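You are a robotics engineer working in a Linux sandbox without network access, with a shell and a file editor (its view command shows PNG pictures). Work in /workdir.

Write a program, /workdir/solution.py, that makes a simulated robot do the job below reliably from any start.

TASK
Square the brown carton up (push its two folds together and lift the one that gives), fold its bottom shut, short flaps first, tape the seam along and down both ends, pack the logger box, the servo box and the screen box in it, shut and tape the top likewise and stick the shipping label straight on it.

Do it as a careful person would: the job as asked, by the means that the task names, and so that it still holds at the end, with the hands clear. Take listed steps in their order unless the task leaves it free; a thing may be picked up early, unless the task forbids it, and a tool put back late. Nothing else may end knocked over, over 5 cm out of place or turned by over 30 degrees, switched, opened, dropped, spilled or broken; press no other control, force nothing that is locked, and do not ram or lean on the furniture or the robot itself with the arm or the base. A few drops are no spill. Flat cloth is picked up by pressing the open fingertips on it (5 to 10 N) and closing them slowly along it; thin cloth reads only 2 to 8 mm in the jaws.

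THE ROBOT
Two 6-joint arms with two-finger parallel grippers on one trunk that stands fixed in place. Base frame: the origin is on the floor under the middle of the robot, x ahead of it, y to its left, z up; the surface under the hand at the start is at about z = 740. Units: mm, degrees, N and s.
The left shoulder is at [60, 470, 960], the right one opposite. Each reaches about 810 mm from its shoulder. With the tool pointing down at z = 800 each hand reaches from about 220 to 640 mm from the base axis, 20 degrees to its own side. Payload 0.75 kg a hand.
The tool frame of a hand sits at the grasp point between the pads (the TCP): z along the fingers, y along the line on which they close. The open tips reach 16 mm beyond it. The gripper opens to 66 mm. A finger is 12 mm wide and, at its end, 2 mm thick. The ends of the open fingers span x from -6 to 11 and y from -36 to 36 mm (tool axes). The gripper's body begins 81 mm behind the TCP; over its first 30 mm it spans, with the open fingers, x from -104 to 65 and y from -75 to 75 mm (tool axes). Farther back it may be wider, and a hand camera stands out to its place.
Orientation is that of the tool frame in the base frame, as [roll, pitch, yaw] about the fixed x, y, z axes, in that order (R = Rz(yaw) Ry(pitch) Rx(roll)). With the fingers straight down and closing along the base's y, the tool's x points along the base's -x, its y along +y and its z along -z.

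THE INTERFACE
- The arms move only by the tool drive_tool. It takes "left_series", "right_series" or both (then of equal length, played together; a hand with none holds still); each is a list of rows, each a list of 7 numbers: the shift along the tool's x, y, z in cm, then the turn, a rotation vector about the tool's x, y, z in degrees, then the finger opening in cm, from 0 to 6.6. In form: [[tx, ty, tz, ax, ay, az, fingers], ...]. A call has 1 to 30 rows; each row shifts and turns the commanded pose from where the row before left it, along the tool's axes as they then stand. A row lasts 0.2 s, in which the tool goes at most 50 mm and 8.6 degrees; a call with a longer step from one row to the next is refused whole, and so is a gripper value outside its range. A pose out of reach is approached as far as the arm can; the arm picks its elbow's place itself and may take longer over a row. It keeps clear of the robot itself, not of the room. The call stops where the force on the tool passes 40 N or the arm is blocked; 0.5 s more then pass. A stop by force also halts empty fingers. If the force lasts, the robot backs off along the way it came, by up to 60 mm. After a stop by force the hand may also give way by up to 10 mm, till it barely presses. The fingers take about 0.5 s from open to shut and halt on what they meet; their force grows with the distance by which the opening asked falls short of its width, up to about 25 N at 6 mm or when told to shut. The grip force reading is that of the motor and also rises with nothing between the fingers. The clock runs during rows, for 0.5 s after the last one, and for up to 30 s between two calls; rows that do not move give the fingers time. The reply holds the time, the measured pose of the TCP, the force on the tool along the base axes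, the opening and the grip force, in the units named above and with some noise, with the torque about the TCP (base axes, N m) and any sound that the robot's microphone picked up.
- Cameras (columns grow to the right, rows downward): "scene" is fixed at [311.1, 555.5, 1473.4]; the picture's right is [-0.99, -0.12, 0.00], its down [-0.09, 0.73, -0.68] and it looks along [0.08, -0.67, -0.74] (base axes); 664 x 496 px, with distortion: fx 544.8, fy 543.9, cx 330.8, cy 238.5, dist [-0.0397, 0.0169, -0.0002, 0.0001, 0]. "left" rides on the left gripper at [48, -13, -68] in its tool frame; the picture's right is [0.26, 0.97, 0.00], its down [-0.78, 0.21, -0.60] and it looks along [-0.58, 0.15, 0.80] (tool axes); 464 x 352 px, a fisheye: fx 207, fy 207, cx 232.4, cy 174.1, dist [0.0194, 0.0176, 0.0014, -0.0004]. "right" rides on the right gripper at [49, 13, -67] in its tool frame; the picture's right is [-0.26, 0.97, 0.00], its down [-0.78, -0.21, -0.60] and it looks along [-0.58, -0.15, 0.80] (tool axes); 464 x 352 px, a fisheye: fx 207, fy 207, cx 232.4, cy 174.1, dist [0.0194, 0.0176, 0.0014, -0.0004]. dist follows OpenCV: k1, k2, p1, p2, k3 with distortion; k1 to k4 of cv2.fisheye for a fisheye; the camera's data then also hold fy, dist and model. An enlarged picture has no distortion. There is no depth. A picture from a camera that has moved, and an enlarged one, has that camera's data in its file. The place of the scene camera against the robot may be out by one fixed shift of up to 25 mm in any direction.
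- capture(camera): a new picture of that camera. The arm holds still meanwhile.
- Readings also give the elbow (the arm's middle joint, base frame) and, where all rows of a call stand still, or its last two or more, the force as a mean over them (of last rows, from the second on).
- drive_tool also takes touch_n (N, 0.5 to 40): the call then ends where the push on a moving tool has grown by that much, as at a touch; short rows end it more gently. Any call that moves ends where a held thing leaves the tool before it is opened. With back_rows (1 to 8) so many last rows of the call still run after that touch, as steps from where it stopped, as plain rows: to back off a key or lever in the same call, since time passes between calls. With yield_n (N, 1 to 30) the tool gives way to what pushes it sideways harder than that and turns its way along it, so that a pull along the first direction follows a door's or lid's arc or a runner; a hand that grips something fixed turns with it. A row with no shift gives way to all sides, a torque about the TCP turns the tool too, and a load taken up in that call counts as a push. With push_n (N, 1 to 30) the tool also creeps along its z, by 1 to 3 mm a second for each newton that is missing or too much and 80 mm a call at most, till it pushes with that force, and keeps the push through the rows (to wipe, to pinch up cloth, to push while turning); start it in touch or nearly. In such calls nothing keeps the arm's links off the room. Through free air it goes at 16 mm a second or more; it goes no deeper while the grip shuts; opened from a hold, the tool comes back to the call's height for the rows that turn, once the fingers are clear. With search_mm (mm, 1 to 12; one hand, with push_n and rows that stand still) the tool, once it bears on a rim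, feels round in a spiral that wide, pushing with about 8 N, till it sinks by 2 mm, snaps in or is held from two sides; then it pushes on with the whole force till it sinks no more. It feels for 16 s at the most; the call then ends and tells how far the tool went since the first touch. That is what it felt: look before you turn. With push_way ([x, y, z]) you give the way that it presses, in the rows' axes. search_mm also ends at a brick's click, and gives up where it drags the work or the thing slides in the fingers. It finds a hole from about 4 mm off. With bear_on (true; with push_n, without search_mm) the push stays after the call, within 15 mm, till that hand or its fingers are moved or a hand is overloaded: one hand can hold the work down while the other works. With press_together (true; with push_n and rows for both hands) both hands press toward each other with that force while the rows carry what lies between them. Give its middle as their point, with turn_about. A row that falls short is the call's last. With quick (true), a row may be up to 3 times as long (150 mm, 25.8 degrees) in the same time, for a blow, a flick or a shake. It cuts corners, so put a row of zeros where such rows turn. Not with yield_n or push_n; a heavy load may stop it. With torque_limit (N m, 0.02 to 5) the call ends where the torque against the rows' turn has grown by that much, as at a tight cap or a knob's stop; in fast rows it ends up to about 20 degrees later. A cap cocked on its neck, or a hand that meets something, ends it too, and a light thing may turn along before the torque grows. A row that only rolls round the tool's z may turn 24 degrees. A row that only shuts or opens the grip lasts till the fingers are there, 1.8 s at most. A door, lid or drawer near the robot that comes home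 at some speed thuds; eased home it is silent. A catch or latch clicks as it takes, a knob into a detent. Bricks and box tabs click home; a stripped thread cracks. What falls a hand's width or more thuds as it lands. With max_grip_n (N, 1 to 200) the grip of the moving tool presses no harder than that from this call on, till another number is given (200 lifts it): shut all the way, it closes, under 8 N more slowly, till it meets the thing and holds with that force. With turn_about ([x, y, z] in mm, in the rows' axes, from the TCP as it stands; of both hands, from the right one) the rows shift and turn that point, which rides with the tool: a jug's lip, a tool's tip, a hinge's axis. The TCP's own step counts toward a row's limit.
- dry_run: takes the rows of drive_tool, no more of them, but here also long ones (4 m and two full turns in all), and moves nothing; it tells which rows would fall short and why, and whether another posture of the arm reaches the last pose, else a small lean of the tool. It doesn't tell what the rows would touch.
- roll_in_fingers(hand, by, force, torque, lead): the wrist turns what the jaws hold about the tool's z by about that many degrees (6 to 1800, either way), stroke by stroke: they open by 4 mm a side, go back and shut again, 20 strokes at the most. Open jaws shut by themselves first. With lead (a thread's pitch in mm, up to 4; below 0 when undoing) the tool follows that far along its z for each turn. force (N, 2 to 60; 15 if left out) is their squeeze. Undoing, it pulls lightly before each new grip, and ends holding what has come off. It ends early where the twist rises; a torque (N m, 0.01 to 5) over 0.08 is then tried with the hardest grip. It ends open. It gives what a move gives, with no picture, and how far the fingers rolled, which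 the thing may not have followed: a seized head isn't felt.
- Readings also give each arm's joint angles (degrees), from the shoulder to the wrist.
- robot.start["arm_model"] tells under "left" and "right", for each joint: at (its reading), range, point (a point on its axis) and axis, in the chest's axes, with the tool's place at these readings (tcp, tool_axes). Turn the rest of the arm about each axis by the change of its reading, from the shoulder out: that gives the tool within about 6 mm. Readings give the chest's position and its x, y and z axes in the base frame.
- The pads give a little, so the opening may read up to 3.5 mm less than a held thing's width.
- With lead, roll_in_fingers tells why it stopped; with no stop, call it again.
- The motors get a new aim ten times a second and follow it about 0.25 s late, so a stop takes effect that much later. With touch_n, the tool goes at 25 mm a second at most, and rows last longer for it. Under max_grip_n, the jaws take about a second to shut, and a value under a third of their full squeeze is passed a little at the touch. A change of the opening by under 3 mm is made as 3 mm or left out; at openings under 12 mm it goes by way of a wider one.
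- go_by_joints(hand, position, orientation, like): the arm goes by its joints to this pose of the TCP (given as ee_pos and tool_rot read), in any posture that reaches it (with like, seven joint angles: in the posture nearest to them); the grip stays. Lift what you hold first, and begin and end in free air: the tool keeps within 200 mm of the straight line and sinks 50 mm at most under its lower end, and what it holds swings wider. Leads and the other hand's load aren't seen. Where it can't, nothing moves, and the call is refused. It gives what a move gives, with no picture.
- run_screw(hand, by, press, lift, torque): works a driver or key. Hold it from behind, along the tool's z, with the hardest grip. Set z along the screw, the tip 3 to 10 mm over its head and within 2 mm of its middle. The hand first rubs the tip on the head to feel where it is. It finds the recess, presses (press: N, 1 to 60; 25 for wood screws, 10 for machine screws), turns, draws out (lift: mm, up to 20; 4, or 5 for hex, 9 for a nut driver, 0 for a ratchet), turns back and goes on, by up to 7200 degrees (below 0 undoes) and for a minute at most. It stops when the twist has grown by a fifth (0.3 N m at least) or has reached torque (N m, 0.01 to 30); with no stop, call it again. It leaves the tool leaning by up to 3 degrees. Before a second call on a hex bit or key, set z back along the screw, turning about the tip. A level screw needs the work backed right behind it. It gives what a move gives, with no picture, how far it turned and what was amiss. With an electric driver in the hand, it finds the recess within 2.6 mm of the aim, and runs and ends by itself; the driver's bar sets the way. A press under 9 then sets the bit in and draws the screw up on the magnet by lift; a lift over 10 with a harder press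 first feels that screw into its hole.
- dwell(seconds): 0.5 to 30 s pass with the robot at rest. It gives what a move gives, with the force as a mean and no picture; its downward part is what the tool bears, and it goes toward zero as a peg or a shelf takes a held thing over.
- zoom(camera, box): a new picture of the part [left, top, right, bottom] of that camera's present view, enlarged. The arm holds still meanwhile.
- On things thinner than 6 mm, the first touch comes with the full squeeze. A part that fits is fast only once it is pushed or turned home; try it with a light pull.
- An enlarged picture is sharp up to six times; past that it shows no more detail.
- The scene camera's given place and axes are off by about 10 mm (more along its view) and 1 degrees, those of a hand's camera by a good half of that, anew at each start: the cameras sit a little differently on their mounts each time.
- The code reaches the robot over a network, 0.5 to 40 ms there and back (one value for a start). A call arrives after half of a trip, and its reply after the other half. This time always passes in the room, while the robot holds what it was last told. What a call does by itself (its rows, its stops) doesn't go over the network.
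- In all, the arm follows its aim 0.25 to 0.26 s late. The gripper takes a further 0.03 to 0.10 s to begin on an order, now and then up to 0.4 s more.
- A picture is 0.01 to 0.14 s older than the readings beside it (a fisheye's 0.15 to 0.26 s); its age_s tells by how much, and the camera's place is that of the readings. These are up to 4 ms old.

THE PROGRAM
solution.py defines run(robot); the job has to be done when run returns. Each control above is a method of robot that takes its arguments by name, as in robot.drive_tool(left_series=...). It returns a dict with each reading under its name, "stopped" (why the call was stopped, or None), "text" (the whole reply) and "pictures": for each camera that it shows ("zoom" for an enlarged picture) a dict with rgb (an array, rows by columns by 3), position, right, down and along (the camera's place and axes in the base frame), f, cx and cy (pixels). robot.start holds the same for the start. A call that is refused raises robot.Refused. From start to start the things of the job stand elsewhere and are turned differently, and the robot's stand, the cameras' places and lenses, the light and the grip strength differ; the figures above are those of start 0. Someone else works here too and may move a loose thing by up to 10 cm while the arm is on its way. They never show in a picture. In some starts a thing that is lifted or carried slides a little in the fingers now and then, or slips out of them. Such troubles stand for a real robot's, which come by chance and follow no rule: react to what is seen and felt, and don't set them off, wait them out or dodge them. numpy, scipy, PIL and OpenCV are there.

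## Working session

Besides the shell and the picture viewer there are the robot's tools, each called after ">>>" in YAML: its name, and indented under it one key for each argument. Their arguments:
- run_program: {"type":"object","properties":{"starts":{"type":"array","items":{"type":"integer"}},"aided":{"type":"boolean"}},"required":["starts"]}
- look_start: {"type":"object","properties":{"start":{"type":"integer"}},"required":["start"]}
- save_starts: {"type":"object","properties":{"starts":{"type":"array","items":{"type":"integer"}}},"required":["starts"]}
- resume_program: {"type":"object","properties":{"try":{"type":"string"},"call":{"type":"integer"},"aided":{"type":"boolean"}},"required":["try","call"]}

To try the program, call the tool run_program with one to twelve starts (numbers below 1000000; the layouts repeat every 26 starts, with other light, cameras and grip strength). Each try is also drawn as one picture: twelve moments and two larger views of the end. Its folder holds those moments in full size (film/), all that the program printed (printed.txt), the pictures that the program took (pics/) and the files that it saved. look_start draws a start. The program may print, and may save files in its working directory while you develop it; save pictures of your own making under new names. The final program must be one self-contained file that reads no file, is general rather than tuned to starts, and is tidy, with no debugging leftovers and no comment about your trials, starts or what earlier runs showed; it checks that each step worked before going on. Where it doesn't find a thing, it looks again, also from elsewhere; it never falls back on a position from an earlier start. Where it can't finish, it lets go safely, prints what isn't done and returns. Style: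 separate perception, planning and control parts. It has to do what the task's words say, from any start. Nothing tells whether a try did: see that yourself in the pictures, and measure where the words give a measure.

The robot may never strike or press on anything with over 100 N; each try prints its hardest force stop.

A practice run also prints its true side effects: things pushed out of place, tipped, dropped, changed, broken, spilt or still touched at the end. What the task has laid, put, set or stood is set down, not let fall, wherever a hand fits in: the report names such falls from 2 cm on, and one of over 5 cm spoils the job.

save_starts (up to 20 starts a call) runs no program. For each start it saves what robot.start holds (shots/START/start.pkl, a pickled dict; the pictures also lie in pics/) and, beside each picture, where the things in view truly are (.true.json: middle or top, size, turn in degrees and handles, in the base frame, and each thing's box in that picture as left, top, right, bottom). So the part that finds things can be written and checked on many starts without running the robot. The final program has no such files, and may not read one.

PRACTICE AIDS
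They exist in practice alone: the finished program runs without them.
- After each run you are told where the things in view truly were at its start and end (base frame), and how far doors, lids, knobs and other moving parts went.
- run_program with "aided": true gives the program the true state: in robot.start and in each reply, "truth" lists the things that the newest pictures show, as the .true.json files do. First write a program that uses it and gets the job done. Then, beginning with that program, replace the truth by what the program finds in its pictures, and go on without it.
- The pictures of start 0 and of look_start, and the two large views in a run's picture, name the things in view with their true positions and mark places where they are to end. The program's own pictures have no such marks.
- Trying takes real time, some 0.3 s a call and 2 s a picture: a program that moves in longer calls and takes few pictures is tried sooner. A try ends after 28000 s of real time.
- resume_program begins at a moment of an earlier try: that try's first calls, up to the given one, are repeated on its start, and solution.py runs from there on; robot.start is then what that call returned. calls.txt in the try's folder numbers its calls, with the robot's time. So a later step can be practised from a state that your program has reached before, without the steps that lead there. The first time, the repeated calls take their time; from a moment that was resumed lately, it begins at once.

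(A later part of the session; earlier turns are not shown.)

```bash
cd /workdir && cat dev/job2.py
```

```text
from ways import *
from itertools import chain as chained

SOLE = vec(0, -43, 0)


class Worker(Control):
    """The two hands with their cameras."""

    def __init__(self, robot):
        super().__init__(robot)
        self.eyes = {s: Eye(self[s], robot.start['pictures'][s]) for s in SIDES}
        self.scene = Scene()
        self.held = {s: () for s in SIDES}
        self.overview = []

    def obstacles(self):
        wall = min(-600, self.scene['tape gun'].state[1] - 140)
        return [*ROOM, *self.scene.blocks(), (Pose((0, wall - 300, 1000)), vec(1500, 300, 1000)),
                (Pose((500, 0, TABLE)), vec(1000, 1500, 40 if self.scene.known else 80))]

    def body(self, side):
        return balls(side, self[side].q + self[side].offset, self.held[side])

    def travel(self, side, end):
        """Go to these joint angles round all that is known."""
        for _ in range(3):
            q = self[side].q + self[side].offset
            vias = [q, *route(side, q, end, self.obstacles(), self.body(OTHER[side]), self.held[side])]
            if all(self.jump(side, fk(side, q), q) for a, b in zip(vias, vias[1:]) for q in hops(side, a, b)):
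                return
        raise Failed(f'the {side} arm is blocked')

    def fingers(self, wait=3, **grip):
        self.move(dict.fromkeys(grip), grip=grip, wait=wait)

    def enter(self, side, path, grip=None):
        """Go to the first pose of path by the joints, in the posture that suits the whole path."""
        room, q = posture(side, path)
        self.log('enter', side, round(room), q) #dbg
        if room < 0:
            raise Failed(f'the {side} hand cannot reach {path[-1].p.round()}')
        if grip is not None and grip != self[side].grip:
            self.fingers(0, **{side: grip})
        self.travel(side, q)

    def park(self, *sides):
        for s in sides:
            q = ik(s, Pose((300, SIGN[s] * 400, 1000), DOWN), NATURAL)
            if np.abs(q - self[s].q).max() > 10:
                self.travel(s, q)

    def ease(self, *sides):
        for s in sides:
            self[s].ease()

    def look(self, side):
        self.call('dwell', seconds=.5)
        return View(self.eyes[side], self.call('capture', camera=side)['pictures'][side]['rgb'], self.body(OTHER[side]))

    def look_from(self, side, target, bearing, distance=320, dip=55):
        """A view of the target from about that bearing, in a list; the list is empty if there is no such place for the hand."""
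        for off, more in product((0, 15, -15, 30, -30), (0, -10)):
            room, q = posture(side, [lookout(side, target, bearing + off, distance, dip + more)], NATURAL)
            if room > 10 and clearance(balls(side, q, self.held[side]), self.obstacles(), self.body(OTHER[side])) > 35:
                self.travel(side, q)
                return [self.look(side)]
        return []

    def look_over(self, sides=SIDES, poses=dict.fromkeys(SIDES, ())):
        """Views of the whole table, with one arm out of the way at a time."""
        views = []
        for s in sides:
            self.park(*set(sides) - {s})
            for q in poses[s]:
                self.travel(s, vec(*q))
                views.append(self.look(s))
            for x, y, way in PATCHES[s]:
                views += self.look_from(s, vec(x, y, TABLE), way, 340, 60)
        self.park('right')
        return views

    def locate(self, name, sides=SIDES):
        """Look for a thing where it was, then all over the table."""
        thing = self.scene[name]
        target = vec(*thing.state[:2], TABLE)
        side = min(sides, key=lambda s: norm(target - shoulder(s)))
        self.park(*set(sides) - {side})
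        views = self.look_from(side, target, bearing(side, target))
        if not (views and (self.scene.track(name, views) or self.scene.find(name, views)) or self.scene.find(name, self.look_over(sides))):
            raise Failed(f'the {name} is not to be found')

    def still_there(self, name, *sides, doubt=1):
        """Whether the hands, from where they are, see the thing about where it was."""
        before = self.scene[name].state
        seen = self.scene.track(name, [self.look(s) for s in sides], doubt=doubt)
        self.compare(name) #dbg
        return seen and np.abs(self.scene[name].state - before)[:3].max() < 6

    def watch_carton(self, reaches=(14, 10, 6, 4, 3, 2)):
        """Measure the carton from both sides; False if it is not as it was believed to be."""
        carton, views = self.scene['carton'], []
        target = carton.blocks()[0].mean(0)
        for way in (65, 20):
            for s in SIDES:
                views += self.look_from(s, target, -SIGN[s] * way, 380, 45)
            if views and self.scene.track('carton', views, reaches) and carton.share > .6:
                self.compare('carton') #dbg
                return True
        self.compare('carton') #dbg
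        return False

    def locate_carton(self):
        if not (self.watch_carton() or self.scene.find('carton', self.look_over()) and self.watch_carton()):
            raise Failed('the carton is not to be found')


class Job(Worker):
    def steps(self):
        return [('finding the things', self.survey), ('making room', self.make_room), ('squaring the carton', self.square),
                ('standing the carton up', self.stand_up), *self.closing('bottom'), ('turning the carton over', self.turn_over),
                ('bringing the carton before the robot', lambda: self.carry(desk(self.opening().p[2]))),
                *((f'packing the {name}', partial(self.pack, name)) for name in BOXES), *self.closing('top'),
                ('finding the carton', self.locate_carton), ('taking the label', self.take_label), ('sticking the label on', self.stick_label)]

    def closing(self, end):
        return [(f'folding the short {end} flaps', self.fold_flaps),
                ('bringing the carton to the tape gun', lambda: self.carry(bench(self.opening().p[2]), end == 'top')),
                (f'folding the long {end} flaps', self.shut_long_flaps), ('taking the tape gun', self.take_gun), (f'taping the {end}', self.tape),
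                ('putting the tape gun back', self.return_gun)]

    def survey(self):
        self.fingers(0, left=66, right=66)
        for _ in range(2):
            self.overview += self.look_over(SIDES, SURVEY)
            missing = self.scene.survey(self.overview)
            self.keep('survey', self.overview) #dbg
            for n in self.scene.things: self.compare(n) #dbg
            if not missing:
                return
        raise Failed(f'the {missing[0]} is not to be found')

    def box(self, name):
        return self.scene[name].shape(self.scene[name].state)[0][0]

    def carry_box(self, name, way):
        """Take a box and set it down as planned; False if it had moved or got away."""
        side, size, arm = way.side, way.size, self[way.side]
        planned = self.box(name)
        self.park(OTHER[side])
        self.enter(side, way.path, 66)
        if not self.still_there(name, side):
            return False
        take = self.box(name) @ planned.inv() @ way.take
        self.move({side: take - take.R[:, 2] * 25})
        self.trim(side)
        if self.move({side: take}, speed=50):
            self.trim(side)
            self.show('at box', side) #dbg
            self.fingers(4, **{side: 0})
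            self.log('gap', arm.gap) #dbg
        holding = lambda: abs(arm.gap - size[1]) < 8 and arm.grip == 0
        if holding():
            arm.load = (.1, 20 * Z)
            self.move({side: way.high}, speed=120)
        placed = holding()
        if placed:
            self.trim(side, tol=2)
            self.in_hand(name, side) #dbg
            self.move({side: way.put + Z * 15}, speed=80)
            self.trim(side, free=[Z], tries=1)
            self.move({side: way.put}, speed=40)
            self.show('put', side) #dbg
            placed = holding()
            self.scene[name].state = vec(*way.end.p[:2], atand(way.end.R[1, 0], way.end.R[0, 0]))
        arm.load = (0, Z)
        self.fingers(**{side: min(66, size[1] + 9)})
        self.move({side: [arm.goal + Z * 30, way.high[-1] + Z * 20] if placed else arm.goal + Z * 40}, speed=100)
        return placed

    def drag_box(self, name, side, press, shift):
        """Draw a box along the table under the fingertips."""
        self.park(OTHER[side])
        self.enter(side, [press + Z * 50, press, press + shift], 0)
        if self.still_there(name, side):
            self.move({side: press + Z * 12})
            self.trim(side)
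            self.move({side: press}, push={side: (-6 * Z, TIP)}, speed=30, wait=1)
            self.show('pressed', side) #dbg
            self.move({side: press + shift}, push={side: (4 * unit(shift) - 6 * Z, TIP)}, speed=40)
            self.show('dragged', side) #dbg
            self.ease(side)
            self.move({side: self[side].pose + Z * 50})
            self.scene[name].state = self.scene[name].state + shift

    def stage(self, astray, reserved):
        """Bring the boxes that are astray to places from which they can be packed."""
        for _ in range(8):
            names = [n for n in BOXES if astray(n)]
            carton = self.scene.blocks(*(n for n in self.scene.things if n != 'carton'))
            lifts = ((n, plan_staging(n, self.box(n), self.scene.blocks(n, 'carton'), carton, reserved, self.scene.bare)) for n in names)
            drags = ((n, plan_drag(n, self.box(n), self.scene.blocks(n))) for n in names)
            name, way = next(((n, w) for n, w in chained(lifts, drags) if w), (None, None))
            if way is None:
                self.log('left', names) #dbg
                return
            if isinstance(way, Transfer):
                self.log('stage', name, way.side, way.end.p, 'room', way.room, 'tilt', np.degrees(np.arccos(-way.take.R[2, 2])), 'z', way.high[-1].p[2]) #dbg
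                if self.carry_box(name, way) and self.still_there(name, way.side):
                    continue
            else:
                self.log('drag', name, way[0], way[2], 'tilt', np.degrees(np.arccos(-way[1].R[2, 2]))) #dbg
                self.drag_box(name, *way)
            self.locate(name)
            self.compare(name) #dbg

    def make_room(self):
        """Clear the boxes from the middle of the table and bring the flat carton there."""
        carton = self.scene['carton']
        within = lambda name, blocks: clearance(footprint(name, self.box(name)), blocks) < 0
        for _ in range(5):
            start = stand(carton.state)
            if norm(start.p - FLAT.p) < 25 and abs(carton.state[2] + 90) < 8:
                break
            grips, end = plan_slide(start, self.scene.blocks('carton', *BOXES))
            reserved = WORK + [(p @ Pose((35, 0, 0)), vec(270, 125, 100)) for p in slide_way(start, end)]
            self.stage(lambda n: within(n, reserved), reserved)
            self.slide(start, end, grips)
            self.locate_carton()
        else:
            raise Failed('the flat carton does not come to the middle')
        self.stage(lambda n: within(n, WORK) or not plan_packing(n, self.box(n), desk(833), self.scene.blocks(n, 'carton')), WORK)

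    def slide(self, start, end, grips):
        """Clamp the flat carton between its folds and carry it just above the table."""
        self.log('grips', grips['left'].p, grips['left'].R[:, 2], grips['right'].p, grips['right'].R[:, 0]) #dbg
        hands = lambda carton, out=0: {s: carton @ (grips[s] - X * SIGN[s] * out) for s in SIDES}
        way = [p + Z * 8 for p in filled(slide_way(start, end))]
        self.park(*SIDES)
        for s in SIDES:
            self.enter(s, [hands(start, 8)[s] + Z * 70] + [hands(p)[s] for p in way], 0)
        if not self.still_there('carton', *SIDES):
            return
        start = stand(self.scene['carton'].state)
        self.move({s: p + Z * 12 for s, p in hands(start, 8).items()}, speed=80)
        self.trim(*SIDES)
        self.move(hands(start, 6), speed=30)
        self.trim(*SIDES, tol=1)
        self.show('beside') #dbg
        press = lambda poses: {s: ([p.R[:, 0] * SIGN[s] * 8 for p in poses], TIP) for s in SIDES}
        self.move(hands(start), speed=20)
        self.move(hands(start), push=press([start]), wait=2)
        self.show('clamped') #dbg
        self.move({s: [hands(p)[s] for p in way] for s in SIDES}, push=press(way), speed=70, spin=15)
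        self.show('carried') #dbg
        self.move(hands(end), speed=30)
        self.scene['carton'].state = vec(*end.p[:2], -90, 2.5)
        self.ease(*SIDES)
        self.move(hands(end))
        self.move({s: [p + Z * 3, p + Z * 80] for s, p in hands(end, 15).items()}, speed=80)

    def square(self):
        carton = self.scene['carton']
        for height in (7.5, 6, 9, 7.5, 5, 8.5):
            if carton.state[3] < 10:
                self.push_folds(height)
            carton.spread[3] = 10
            if self.watch_carton() and carton.state[3] > 80:
                return
            carton.state[3], carton.spread[3] = 2.5, .1
            self.locate_carton()
            self.make_room()
        raise Failed('the folds do not give')

    def push_folds(self, height):
        """Push the folds together, lift the right one and lead it over until the creases keep the carton square."""
        left, right, carton = self['left'], self['right'], self.scene['carton']
        self.park(*SIDES)
        for s in SIDES:
            self.enter(s, [stand(carton.state) @ fold_tips(s, 10, z) for z in (80, 0)], 0)
        if not self.still_there('carton', *SIDES):
            return
        frame = stand(carton.state)
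        u, v = frame.R[:, 0], frame.R[:, 1]
        tips = lambda z: {s: frame @ fold_tips(s, out, z) for s, out in (('left', 5), ('right', 14))}
        self.move(tips(12), speed=80)
        self.trim(*SIDES)
        self.move(tips(-2), speed=30)
        height += right.pose.at(0, 0, 16)[2] - TABLE
        self.log('tip on table', left.pose.at(0, 0, 16)[2] - TABLE, right.pose.at(0, 0, 16)[2] - TABLE) #dbg
        self.move({'right': frame @ fold_tips('right', 6, height)}, speed=30)
        self.trim('right', tol=.6)
        for out in range(-1, -60, -3):
            for arm in (left, right):
                arm.fix[:3] -= .5 * v * (arm.error[:3] @ v)
            right.fix[2] -= .5 * right.error[2]
            self.move({'right': frame @ fold_tips('right', out, height), 'left': left.goal + u * 1.5 * (out < -9)}, speed=30, relax=False)
            if (right.force - left.force) @ u > 43:
                break
        self.show(f'pushed {out}'); self.flaps() #dbg
        self.move({'right': right.goal + Z * 24}, speed=15, relax=False)
        self.show('lifted'); self.flaps() #dbg
        tip = right.pose.at(0, 0, 16)
        hinge = tip - Z * (tip[2] - TABLE - 4.5) - u * np.sqrt(150 ** 2 - (tip[2] - TABLE - 4.5) ** 2)

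        def arc(angle, r=142):
            tilt = np.interp(angle, (90, 140), (47, 22))
< truncated lines 308-362 >
...)

    def approach(self, paths, grip):
        """Bring the hands to the start of their paths, given in the opening's frame, and see that the carton is still there."""
        for _ in range(3):
            for s, path in paths.items():
                self.enter(s, [self.opening() @ p for p in path], grip[s])
            if self.still_there('carton', *paths, doubt=.1):
                return self.opening()
            self.locate_carton()
        raise Failed('the carton does not stay in its place')

    def fold_flaps(self):
        """Fold the short flaps, and the near long flap over them so that it keeps them down."""
        carton = self.scene['carton']
        top = self.approach({s: [pinch(s, 160, 56, 110, 32, 38, 66)] + [pinch(s, *p) for p in PINCH] for s in SIDES}, dict.fromkeys(SIDES, 66))
        self.move({s: [top @ pinch(s, 160, 56, 70, 32, 38, 66), top @ pinch(s, *PINCH[0])] for s in SIDES})
        self.trim(*SIDES)
        for step in PINCH[1:]:
            if not self.follow({s: [top @ pinch(s, *step)] for s in SIDES}, speed=60, grip=dict.fromkeys(SIDES, step[5])):
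                raise Failed('the short flaps jam')
            if step[0] in (85, 63, 60, 56, 52): self.show(step[0]); self.flaps() #dbg
        press = lambda angle, lift=0: top @ iron(flap_point(-1, angle, a=25) + Z * lift, 20, 23)
        self.leave_pinch('left', top)
        carton.state[4:] = 40, 85, 0, 85
        self.enter('left', [press(39, 80) + top.R[:, 1] * 130, press(39, 30), press(39), press(90)], 66)
        self.move({'left': [press(39, 30), press(39, 10)]})
        self.trim('left')
        self.move({'left': press(41)}, push={'left': (-7 * Z, SOLE)}, speed=30, relax=False)
        self.show('held'); self.flaps() #dbg
        self.leave_pinch('right', top)
        self.follow({'left': [press(angle) for angle in range(50, 91, 10)]}, speed=60)
        self.show('ironed'); self.flaps() #dbg
        self.call('dwell', seconds=15)
        self.ease('left')
        self.move({'left': [press(70), press(55), press(45, 10), press(45, 60)]}, speed=50)
        self.move({'left': press(45, 100) + top.R[:, 1] * 130})
        carton.state[4:] = 48, 80, 0, 80
        self.locate_carton()

    def leave_pinch(self, side, top):
        arm, out = self[side], SIGN[side] * top.R[:, 1]
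        arm.ease()
        pose = arm.pose + arm.pose.R[:, 1] * np.sign(arm.pose.R[2, 1]) * 22 + top.R @ vec(3, 0, 3)
        self.move({side: pose}, grip={side: 56}, speed=50, wait=1)
        pose += top.R @ vec(15, 0, 6)
        self.move({side: pose}, speed=60)
        self.trim(side, tol=2, tries=1)
        self.move({side: [pose + out * 50 + Z * 3, pose + out * 120 + Z * 15, pose + out * 140 + Z * 100]}, speed=100)

    def carry(self, end, loaded=False):
        """Move the open carton by its far flap till its opening is at end."""
        arm, carton = self['right'], self.scene['carton']
        for _ in range(4):
            miss = self.opening().minus(end)
            if norm(miss[:3]) < 10 and abs(miss[5]) < 4:
                return
            lift = 4 if loaded else 10
            path, grasp = plan_carry(self.opening(), end, lift)
            self.park('left')
            top = self.approach({'right': [self.opening().inv() @ p for p in path]}, {'right': 36})
            path, grasp = plan_carry(top, end, lift)
            self.move({'right': path[1] + Z * 45})
            self.trim('right')
            self.move({'right': path[1]}, speed=80)
            self.trim('right')
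            self.fingers(5, right=1)
            self.log('pinched', arm.gap, arm.squeeze) #dbg
            arm.load = (.09, grasp.local(-45 * Z))
            self.move({'right': path[2:-1]}, speed=80)
            self.trim('right', free=[Z])
            arm.load = (0, Z)
            self.move({'right': path[-1]}, speed=40)
            self.fingers(right=30)
            self.move({'right': path[-1] + Z * 80}, speed=100)
            carton.state[:3] = *end.p[:2], atand(end.R[1, 0], end.R[0, 0])
            self.locate_carton()
        raise Failed('the carton does not come to its place')

    def shut_long_flaps(self):
        """Fold both long flaps down and leave the left hand on them."""
        upright = axes(-Z, x=-Y)
        pin = lambda angle, off=0: finger(flap_point(-1, angle, 55, -40, off), across(40), -2)
        hook = lambda angle, off=0: finger(flap_point(1, angle, 59, 70, off), upright, 18 * upright[0, 1])
        hold = lambda x, lift=0: iron(vec(x, -40, 2 + lift))
        top = self.approach({'left': [pin(45, 20) + Z * 100, pin(45), pin(90), hold(38)], 'right': [hook(0, 10) + Z * 100, hook(0), hook(45), hook(90)]},
                            {'left': 0, 'right': 36})
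        near, far = self.scene['carton'].state[[4, 6]]
        self.move({'left': top @ pin(min(near, 45), 14), 'right': top @ hook(0, 10) + Z * 30})
        self.trim(*SIDES)
        self.follow({'left': [top @ pin(angle) for angle in range(45, 91, 15)]}, speed=40)
        self.move({'left': None}, push={'left': (-8 * Z, TIP)}, wait=1, relax=False)
        self.show('pinned'); self.flaps() #dbg
        self.move({'right': top @ hook(0, 10)}, speed=60)
        self.follow({'right': [top @ hook(angle) for angle in range(0, 91, 10)]}, speed=50)
        self.move({'right': None}, push={'right': (-8 * Z, TIP)}, wait=1, relax=False)
        self.show('both'); self.flaps() #dbg
        self.ease('left')
        self.move({'left': top @ pin(90, 30)}, speed=60)
        self.move({'left': [top @ hold(-30, 25), top @ hold(38, 20)]}, grip={'left': 66}, speed=100)
        self.trim('left')
        self.move({'left': top @ hold(38)}, push={'left': (-10 * Z, SOLE)}, speed=30, relax=False)
        self.ease('right')
        self.move({'right': [self['right'].goal + Z * 40, self['right'].goal + Z * 130 + top.R[:, 0] * 90]}, speed=80)
        self.scene['carton'].state[4:] = 90
        self.show('left only'); self.flaps() #dbg
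        self.scene.track('carton', self.look_from('right', top.p, 20, 300, 55), doubt=.3)
        self.compare('carton') #dbg

    def take_gun(self):
        arm, gun = self['right'], self.scene['tape gun']
        for _ in range(3):
            self.enter('right', [stand(gun.state, TABLE + 29) @ GUN_GRASP + Z * z for z in (110, 0)], 44)
            if self.still_there('tape gun', 'right', doubt=.3):
                break
            self.locate('tape gun', ['right'])
        self.gun_grasp = grasp = stand(gun.state, TABLE + 29) @ GUN_GRASP
        self.move({'right': grasp + Z * 45})
        self.trim('right')
        self.move({'right': grasp}, speed=50)
        self.trim('right')
        self.fingers(4, right=0)
        self.log('gap', arm.gap); self.look('right') #dbg
        arm.load = (.33, GUN_HELD.at(25, -5, 0))
        self.move({'right': grasp + Z * 150}, speed=50)
        self.peek() #dbg

    def roll(self, top, *steps, speed=60):
        """Lead the gun's roller through (along, height, pitch, give, facing, force); the hand keeps its place but for a push down."""
        arm = self['right']
        pushes = [-top.R @ vec(0, cosd(facing), sind(facing)) * force for *_, facing, force in steps]
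        if not self.move({'right': [top @ rolling(*step[:4]) for step in steps]}, push={'right': (pushes, GUN_HELD.at(ROLLER))}, speed=speed, relax=False):
            raise Failed('the tape gun is stopped')
        error = arm.error
        error[:3] += np.cross(np.radians(error[3:]), arm.pose.R @ GUN_HELD.at(ROLLER))
        self.log('roll', np.array(steps[-1], float), 'e', error[:3] @ top.R, error[3:] @ top.R, 'F', arm.force @ top.R, 'gap', arm.gap) #dbg
        error = arm.error
        error[2] *= steps[-1][4] != 90
        arm.fix -= .6 * error

    def tape(self):
        """Roll tape up the far end, along the seam and down the near end, while the left hand keeps the carton down."""
        left, right, top = self['left'], self['right'], self.opening()
        hold = lambda x, a, lift=0: top @ iron(vec(x, a, 2 + lift))
        over = lambda a, z, pitch, x=0: top @ (rolling(a, z, pitch) + X * x)
        self.move({'right': [right.goal + Z * 110, over(60, 140, 20, 110), over(140, 70, 40, 50), over(145, 20, 72), over(136, -48, 79)]}, speed=120)
        self.trim('right')
        self.peek() #dbg
        self.roll(top, (125, -50, 78, 0, 0, 0))
        self.roll(top, (125, -50, 78, 3, 0, 6), (125, -26, 75, 7, 0, 6), (125, -2, 71, 11, 0, 6), (123, 7, 70, 11, 25, 8), (118, 11.5, 71, 10, 50, 10),
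                  (110, 13.3, 74, 8, 75, 10), (95, 13.3, 78, 4, 90, 10), speed=60)
        self.peek() #dbg
        self.roll(top, (45, 13.3, 78, 4, 90, 10))
        left.ease()
        self.move({'left': left.pose + Z * 25}, speed=50)
        self.move({'left': [hold(-70, -40, 30), hold(-70, 70, 30)]}, speed=120)
        self.roll(top, (-70, 13.3, 78, 4, 90, 10))
        self.move({'left': hold(25, 70, 20)}, speed=120)
        self.trim('left')
        self.move({'left': hold(25, 70)}, push={'left': (-12 * Z, SOLE)}, speed=30, relax=False)
        self.peek() #dbg
        self.roll(top, (-110, 13.3, 78, 0, 90, 10), (-132, 8, 76, 0, 90, 8), speed=50)
        right.ease()
        self.roll(top, (-140, 2, 60, 0, 180, 0), (-133, -7, 37, 0, 180, 0))
        self.trim('right')
        self.roll(top, (-125, -7, 37, 0, 180, 0))
        self.peek() #dbg
        self.roll(top, (-125, -10, 38, -4, 180, 7), (-125, -68, 40, -12, 180, 7), speed=70)
        self.peek() #dbg
        for pitch in (46, 50, 54):
            if 'snap' in self.reply['text']:
                break
            self.roll(top, (-125, -68, pitch, -11, 180, 5))
        self.peek() #dbg
        right.ease()
        self.move({'right': [over(-145, -66, 45), over(-150, 50, 52)]}, speed=100)
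        left.ease()
        self.move({'left': left.pose + Z * 70}, speed=100)
        self.park('left')

    def tape_seen(self):
        """Lengths of tape on the near end, the seam and the far end."""
        top = self.opening()
        way = atand(top.R[1, 1], top.R[0, 1])
        views = self.look_from('right', top.at(0, -80, -20), way + 15, 330, 42) + self.look_from('left', top.at(0, 80, -20), way - 150, 330, 42)
        self.scene.track('carton', views, doubt=.3)
        seen = taped(views, self.opening())
        self.log('tape', ''.join('.#'[int(k)] for k in seen[::5])) #dbg
        return seen[:57].sum(), seen[57:-57].sum(), seen[-57:].sum()

    def return_gun(self):
        arm, grasp = self['right'], self.gun_grasp
        hang = lambda angle: grasp + 190 * (Z * sind(angle) - grasp.R[:, 0] * (1 - cosd(angle)))
        self.move({'right': [hang(HANG) + Z * 120, hang(HANG) + Z * 20]}, speed=130)
        self.trim('right')
        self.peek() #dbg
        self.move({'right': [hang(HANG * k / 4) for k in range(4, -1, -1)]}, speed=50)
        arm.load = (0, Z)
        self.move({'right': None})
        self.fingers(right=44)
        self.move({'right': grasp + Z * 130}, speed=100)
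        if not self.scene.track('tape gun', [self.look('right')], (14, 10, 6, 4, 3, 2)):
            self.locate('tape gun')
        self.compare('tape gun') #dbg

    def turn_over(self):
        carton = self.scene['carton']
        self.locate_carton()
        upended = stand((345, 0, -85), TABLE + 113.5) @ Pose(R=turn(-90 * X))
        self.quarter_turn(self.opening() - Z * 45.5, upended, 78.5 * X, vec(0, -20, 22), 46, 15)
        self.scene.set_carton(turn(-90 * X) @ UPRIGHT, upended.p[2], 0, (345, 0, -85, 90, 90, 90, 90, 90))
        self.locate_carton()
        start = stand(self.scene['carton'].state, upended.p[2]) @ Pose(R=turn(-90 * X))
        end = stand((345, 0, -85), TABLE + 47.3) @ Pose(R=turn(180 * X))
        self.quarter_turn(start, end, 78.5 * X, vec(0, 0, -25), 40, 45)
        self.scene.set_carton(UPRIGHT, end.p[2], 90, (345, 0, -85, 90, 0, 0, 0, 0))
        self.locate_carton()

    def pack(self, name):
        for _ in range(4):
            way = plan_packing(name, self.box(name), self.opening(), self.scene.blocks(name, 'carton'))
            if way is None:
                self.stage(lambda n: n == name and not plan_packing(n, self.box(n), self.opening(), self.scene.blocks(n, 'carton')), WORK)
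            elif self.carry_box(name, way):
                self.scene.known.discard(name)
                self.look(way.side); self.compare(name); self.flaps() #dbg
                return
            else:
                self.locate(name)
        raise Failed(f'the {name} does not go into the carton')

    def take_label(self):
        label = self.scene['label']
        grasp = lambda back=0, z=0: stand(label.state, TABLE + 75) @ finger(vec(-40 - back, 0, z), axes(X * cosd(10) - Z * sind(10), x=Y))
        self.park('left')
        self.locate('label', ['right'])
        self.compare('label') #dbg
        self.enter('right', [grasp(45, 20), grasp(), grasp(0, 100)], 24)
        self.look('right') #dbg
        self.move({'right': grasp(30)})
        self.trim('right')
        self.move({'right': grasp()}, speed=40)
        self.trim('right')
        self.fingers(5, right=0)
        self.move({'right': [grasp(0, 12), grasp(20, 60), grasp(40, 110)]}, speed=60)
        self.look('right'); self.in_hand('label', 'right') #dbg

    def stick_label(self, x=31):
        top = self.opening()
        lay = lambda a, z, pitch: top @ finger(vec(x, a, z + 1.75), axes(Y * cosd(pitch) - Z * sind(pitch), x=-X))
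        press = lambda a, z=0, across_seam=0: top @ finger(vec(x + across_seam, a, z + 2.5), turn(-25 * Z) @ across(40), -2)
        path = [lay(-32, 90, 10), lay(-32, 50, 10), lay(-34, 38, 12), lay(-38, 22, 20), lay(-41, 10, 25)]
        self.held['right'] = [(0, 0, 60, 45)]
        self.enter('right', path)
        self.held['right'] = ()
        self.look('right'); self.in_hand('label', 'right') #dbg
        for pose in path[1:]:
            self.move({'right': pose}, speed=40)
            self.trim('right', tries=1)
        self.enter('left', [press(50, 80), press(38), press(-38)], 0)
        self.look('left'); self.look('right') #dbg

        def dab(a, across_seam=0):
            self.move({'left': press(a, 12, across_seam)}, speed=80)
            self.trim('left', tries=1)
            self.move({'left': press(a, 0, across_seam)}, push={'left': (-9 * Z, TIP)}, speed=30, wait=3, relax=False)

        def lift():
            self.ease('left')
            self.move({'left': self['left'].goal + Z * 15}, speed=60)
        dab(38)
        lift()
        dab(5)
        self.move({'right': lay(-41, 12, 25)}, grip={'right': 10}, wait=3)
        self.move({'right': lay(-75, 12, 25)}, speed=30)
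        self.move({'right': lay(-110, 70, 25)}, speed=80)
        self.park('right')
        lift()
        for a, across_seam in ((-38, 0), (-45, -26), (-45, 26), (0, 26), (45, 26), (45, -26), (0, -26)):
            dab(a, across_seam)
            lift()
        self.move({'left': press(0, 110)})
        self.look('left'); self.label_truth(top) #dbg
        self.park('left')
```

```bash
cd /workdir && sed -n 300,368p dev/job2.py; cat dev/har.py; cat solution.py
```

```text
        self.show(f'pushed {out}'); self.flaps() #dbg
        self.move({'right': right.goal + Z * 24}, speed=15, relax=False)
        self.show('lifted'); self.flaps() #dbg
        tip = right.pose.at(0, 0, 16)
        hinge = tip - Z * (tip[2] - TABLE - 4.5) - u * np.sqrt(150 ** 2 - (tip[2] - TABLE - 4.5) ** 2)

        def arc(angle, r=142):
            tilt = np.interp(angle, (90, 140), (47, 22))
            return finger(hinge + r * (u * cosd(angle) + Z * sind(angle)), axes(-u * sind(tilt) - Z * cosd(tilt), x=-v))
        def lead(angles):
            for angle in angles:
                right.fix[:3] -= .4 * v * (right.error[:3] @ v)
                self.move({'right': arc(angle)}, speed=50, relax=False)
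        self.ease(*SIDES)
        stop = left.pose - Z * 2
        for angle, force in ((18, 12), (28, 9), (40, 4), (52, 0)):
            self.move({'right': arc(angle), 'left': stop}, push={s: (SIGN[s] * force * u, TIP) for s in SIDES}, speed=30, relax=False)
            self.show(angle); self.flaps() #dbg
        lead((66, 80, 95))
        self.show('upright'); self.flaps() #dbg
        self.move({'left': [stop - u * 15 + Z * 15, stop - u * 140 + Z * 220]})
        lead((108, 120, 130, 138))
        self.show('over'); self.flaps() #dbg
        self.call('dwell', seconds=20)
        self.move({'right': [arc(a, min(143 + (138 - a) * .7, 175)) for a in range(130, 55, -10)]}, speed=60)
        self.move({'right': right.goal + Z * 60})
        carton.state = vec(*(hinge - 110 * u)[:2], carton.state[2], 92)

    def quarter_turn(self, start, end, wall, point, grip, roll):
        """Clamp the carton between the fingertips of both hands on the walls at +-wall, and set it down turned."""
        up = start.R[2] * cosd(roll) + end.R[2] * sind(roll)
        out = {s: unit(wall) * SIGN[s] * np.sign(end.R[1] @ wall) for s in SIDES}
        grips = {s: finger(point + out[s] * (norm(wall) + 1), axes(-out[s] * cosd(8) - up * sind(8), x=-up)) for s in SIDES}
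        hands = lambda carton, gap=0: {s: carton @ (grips[s] + out[s] * gap) for s in SIDES}
        way = [start + Z * 30] + [start.toward(end, k / 8) + Z * (30 + 25 * sind(180 * k / 8)) for k in range(1, 9)]
        press = lambda poses: {s: ([-p.R @ out[s] * 10 for p in poses], TIP) for s in SIDES}
        for s in SIDES:
            self.enter(s, [hands(start, 45)[s] + Z * 60] + [hands(p)[s] for p in (start, *way, end)], grip)
        self.move(hands(start, 14))
        self.trim(*SIDES)
        self.move(hands(start), speed=30)
        self.move(hands(start), push=press([start]), wait=2)
        self.show('clamped') #dbg
        self.move({s: [hands(p)[s] for p in way] for s in SIDES}, push=press(way), speed=100)
        self.show('up') #dbg
        self.move(hands(end), speed=40)
        self.ease(*SIDES)
        self.move(hands(end))
        self.move(hands(end, 25), speed=80)
        self.move({s: self[s].goal + Z * 90 for s in SIDES})

    def stand_up(self):
        carton = self.scene['carton']
        start = stand(carton.state, TABLE + BOARD) @ Pose(vec(cosd(carton.state[3]), 0, sind(carton.state[3])) * 75)
        end = Pose(desk(TABLE + 120.5).p, UPRIGHT)
        self.quarter_turn(start, end, 113.5 * X, vec(0, 0, 25), 66, 45)
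        self.scene.set_carton(UPRIGHT, end.p[2], 0, (*end.p[:2], 0, 90, 0, 0, 0, 0))
        self.locate_carton()

    def opening(self):
        """Frame in the middle of the upper creases: x toward the far long wall, y along the seam."""
        carton = self.scene['carton']
        return stand(carton.state, carton.level + 45.5)

    def approach(self, paths, grip):
        """Bring the hands to the start of their paths, given in the opening's frame, and see that the carton is still there."""
        for _ in range(3):
            for s, path in paths.items():
                self.enter(s, [self.opening() @ p for p in path], grip[s])
"""development harness: logs, truth, resume"""
import pickle, glob, os, time, traceback, sys
from job2 import *
np.set_printoptions(precision=1, suppress=True, linewidth=220)
def f0(a): return '['+' '.join(f'{x:.0f}' for x in a)+']'
def f1(a): return '['+' '.join(f'{x:.1f}' for x in a)+']'
TN={'label':'shipping label','tape gun':'red tape gun'}
WALLS=('front','right','back','left')
class Dev(Job):
    def __init__(s,robot):
        s.n=0; s.truth={}; s.fresh=set(); s.at=0; s.f=open('log.txt','a',buffering=1); s.t0=time.time()
        if robot.start.get('clock',1)>1:
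            s.robot,s.reply=robot,robot.start; best=1e9
            st=os.getcwd().split('_start')[-1].split('_')[0]
            for f in sorted(glob.glob(f'/workdir/runs/*_start{st}/key_*.pkl'),key=os.path.getmtime)[-150:]:
                k=pickle.load(open(f,'rb')); d=abs(k[0]-s.reply['clock'])*.02+np.abs(k[1]-s.key()).sum()*.1
                if d<=best: best,g=d,f
            s.__dict__.update(pickle.load(open(g.replace('key_','state_'),'rb')))
            for a in s.arms.values(): a.read(robot.start)
            s.log('resumed',g,round(best,2))
        else: super().__init__(robot)
        s.upd(robot.start)
    def key(s): return np.r_[s.reply['left_ee_pos'],s.reply['right_ee_pos']]
    def save(s,tag):
        s.log('SAVED',tag,'call',s.n)
        pickle.dump((s.reply['clock'],s.key()),open(f'key_{tag}.pkl','wb'))
        pickle.dump({k:v for k,v in s.__dict__.items() if k not in('robot','reply','f','t0')},open(f'state_{tag}.pkl','wb'))
    def log(s,*a): print(f"[{s.n} {s.reply['clock']:.0f}s]",*[f1(x) if isinstance(x,np.ndarray) and x.ndim==1 else f'{x:.2f}' if isinstance(x,float) else x for x in a],file=s.f)
    def upd(s,r):
        if r.get('truth'): s.fresh={t['name'] for t in r['truth']}
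        for t in r.get('truth',[]) or []: s.truth[t['name']]=t
    def call(s,name,**k):
        s.n+=1; r=super().call(name,**k); s.upd(r)
        if r.get('stopped'): s.log('STOP',r['stopped'][:110])
        for l in r['text'].split('\n'):
            if any(w in l for w in('sound','heard','microph','short','out of reach')): s.log('>>',l[:160])
        return r
    def look(s,side):
        v=super().look(side); v.n=s.n
        with open('views.pkl','ab') as f: pickle.dump(dict(n=s.n,side=side,raw=cv2.imencode('.png',v.raw)[1],q=v.q,gap=v.gap,other=v.other,truth={n:s.truth[n] for n in s.fresh},
              things={n:(t.shape,t.state.copy(),t.spread.copy(),t.level,t.turns) for n,t in s.scene.things.items()}),f)
        return v
    def keep(s,tag,x): pickle.dump(s.eyes,open('eyes.pkl','wb')); s.log(*[f'{h} {f1(s[h].errors)} {f1(s.eyes[h].shift)}' for h in SIDES])
    def show(s,tag='',*hs): s.log(tag,*[f'| {h[0].upper()} {f0(s[h].pose.p)} e{f0(s[h].error)} F{f0(s[h].force)} g{s[h].gap:.0f}' for h in hs or SIDES])
    def now(s,n): return s.truth.get('brown carton '+n,{}).get('now',np.nan)
    def true_carton(s):
        T={n:s.truth[n] for n in s.fresh}
        nm=[('brown carton' if (w,p)==('front','wall') else f'brown carton {w} {p}') for w in WALLS for p in('wall','bottom flap','top flap')]
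        th=[T[n]['now'] if 'back' not in n else 180-T[n]['now'] for n in nm[3::3] if n in T]
        if not th or sum(n in T for n in nm)<4: return None,'?'
        fl=[T.get(n,{}).get('now',0) for n in nm[1::3]+nm[2::3]]
        S=carton_slabs(th[0],fl); A=np.array([x[0].p for x,n in zip(S,nm) if n in T]); B=np.array([T[n]['centre'] for n in nm if n in T])
        R=Rotation.align_vectors(B-B.mean(0),A-A.mean(0))[0].as_matrix(); P=Pose(B.mean(0)-R@A.mean(0),R)
        g=lambda L:' '.join(f"{T[n]['now']:.0f}" if n in T else '-' for n in L)
        fw=P.at(-75*cosd(th[0]),0,-75*sind(th[0]))
        return P,f"c{f1(P.p)} fw{f0(fw)} u{atand(R[1,0],R[0,0]):.1f}/{R[2,0]:.2f} vz{R[2,1]:.2f} th{th[0]:.1f} bot {g(nm[1::3])} top {g(nm[2::3])}"
    def flaps(s):
        if s.truth:
            if not any('carton' in n for n in s.fresh): s.call('capture',camera='scene')
            s.log('   true',s.true_carton()[1])
    def compare(s,name):
        t=s.scene[name]; k=s.truth.get(TN.get(name,name)); tr=''
        if name=='carton': tr=s.true_carton()[1] if s.truth else ''
        elif k:
            yaw=k['yaw']+(90 if name=='label' or (name in BOXES and k['size'][1]>k['size'][0]) else 0)
            tr=f"err {f1(np.r_[t.state[:2]-k['centre'][:2],wrap(t.state[2]-yaw,360 if name=='tape gun' else 180)])} z{k['centre'][2]:.0f} t{k.get('tilt')}"+('' if TN.get(name,name) in s.fresh else ' (old)')
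        s.log('  see',name,t.state,f'share {t.share:.2f}',tr)
    def in_hand(s,name,side):
        k=s.truth.get(TN.get(name,name))
        if k: s.log('  in hand',name,s[side].pose.local(vec(*k['centre'])),'tilt',k.get('tilt'),'gap',s[side].gap,'' if TN.get(name,name) in s.fresh else '(old)')
    def peek(s):
        s.look('right')
        if not s.truth: return
        s.call('capture',camera='scene')
        t=s.truth['red tape gun']; P=s['right'].pose; p=P.local(vec(*t['centre'])); d=P.local(vec(*t['handles'][0]))-p
        pv=atand(-d[2],d[0]); ip=atand(-d[1],np.hypot(d[0],d[2]))-10.5
        J=Pose(p,turn(Y*(pv-37.5))@GUN_HELD.R@turn(Z*ip)); G=s.opening().inv()@P@J
        s.log(f"   gun p{f0(p)} pv{pv:.0f} ip{ip:.1f} roller{f0(G.at(ROLLER))} ph{atand(-G.R[2,0],G.R[1,0]):.0f} gap{s['right'].gap:.0f}",s.true_carton()[1])
    def label_truth(s,top):
        if s.truth:
            s.call('capture',camera='scene'); t=s.truth['shipping label']; P=s.true_carton()[0]
            s.log('label',P.local(vec(*t['centre'])),'yaw',wrap(t['yaw']-atand(P.R[1,0],P.R[0,0]),90),t['tilt'],t['foot_top_z'])
    def go(s,last=99):
        steps=s.steps(); ok='ok'
        try:
            while s.at<min(last,len(steps)):
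                s.log('=====',steps[s.at][0]); steps[s.at][1](); s.at+=1; s.save(s.at)
        except Failed as e: ok=f'FAILED {steps[s.at][0]}: {e}'; s.log(ok)
        except Exception: ok='CRASH '+traceback.format_exc()[-300:]; s.log(traceback.format_exc())
        print(ok,f"| {s.n} calls {s.reply['clock']:.0f}s sim {time.time()-s.t0:.0f}s real")
import sys; sys.path.insert(0,'/workdir/dev')
from har import *
def run(robot):
    d=Dev(robot); d.go(10)
    if d.at==10: d.log(d.tape_seen())
```

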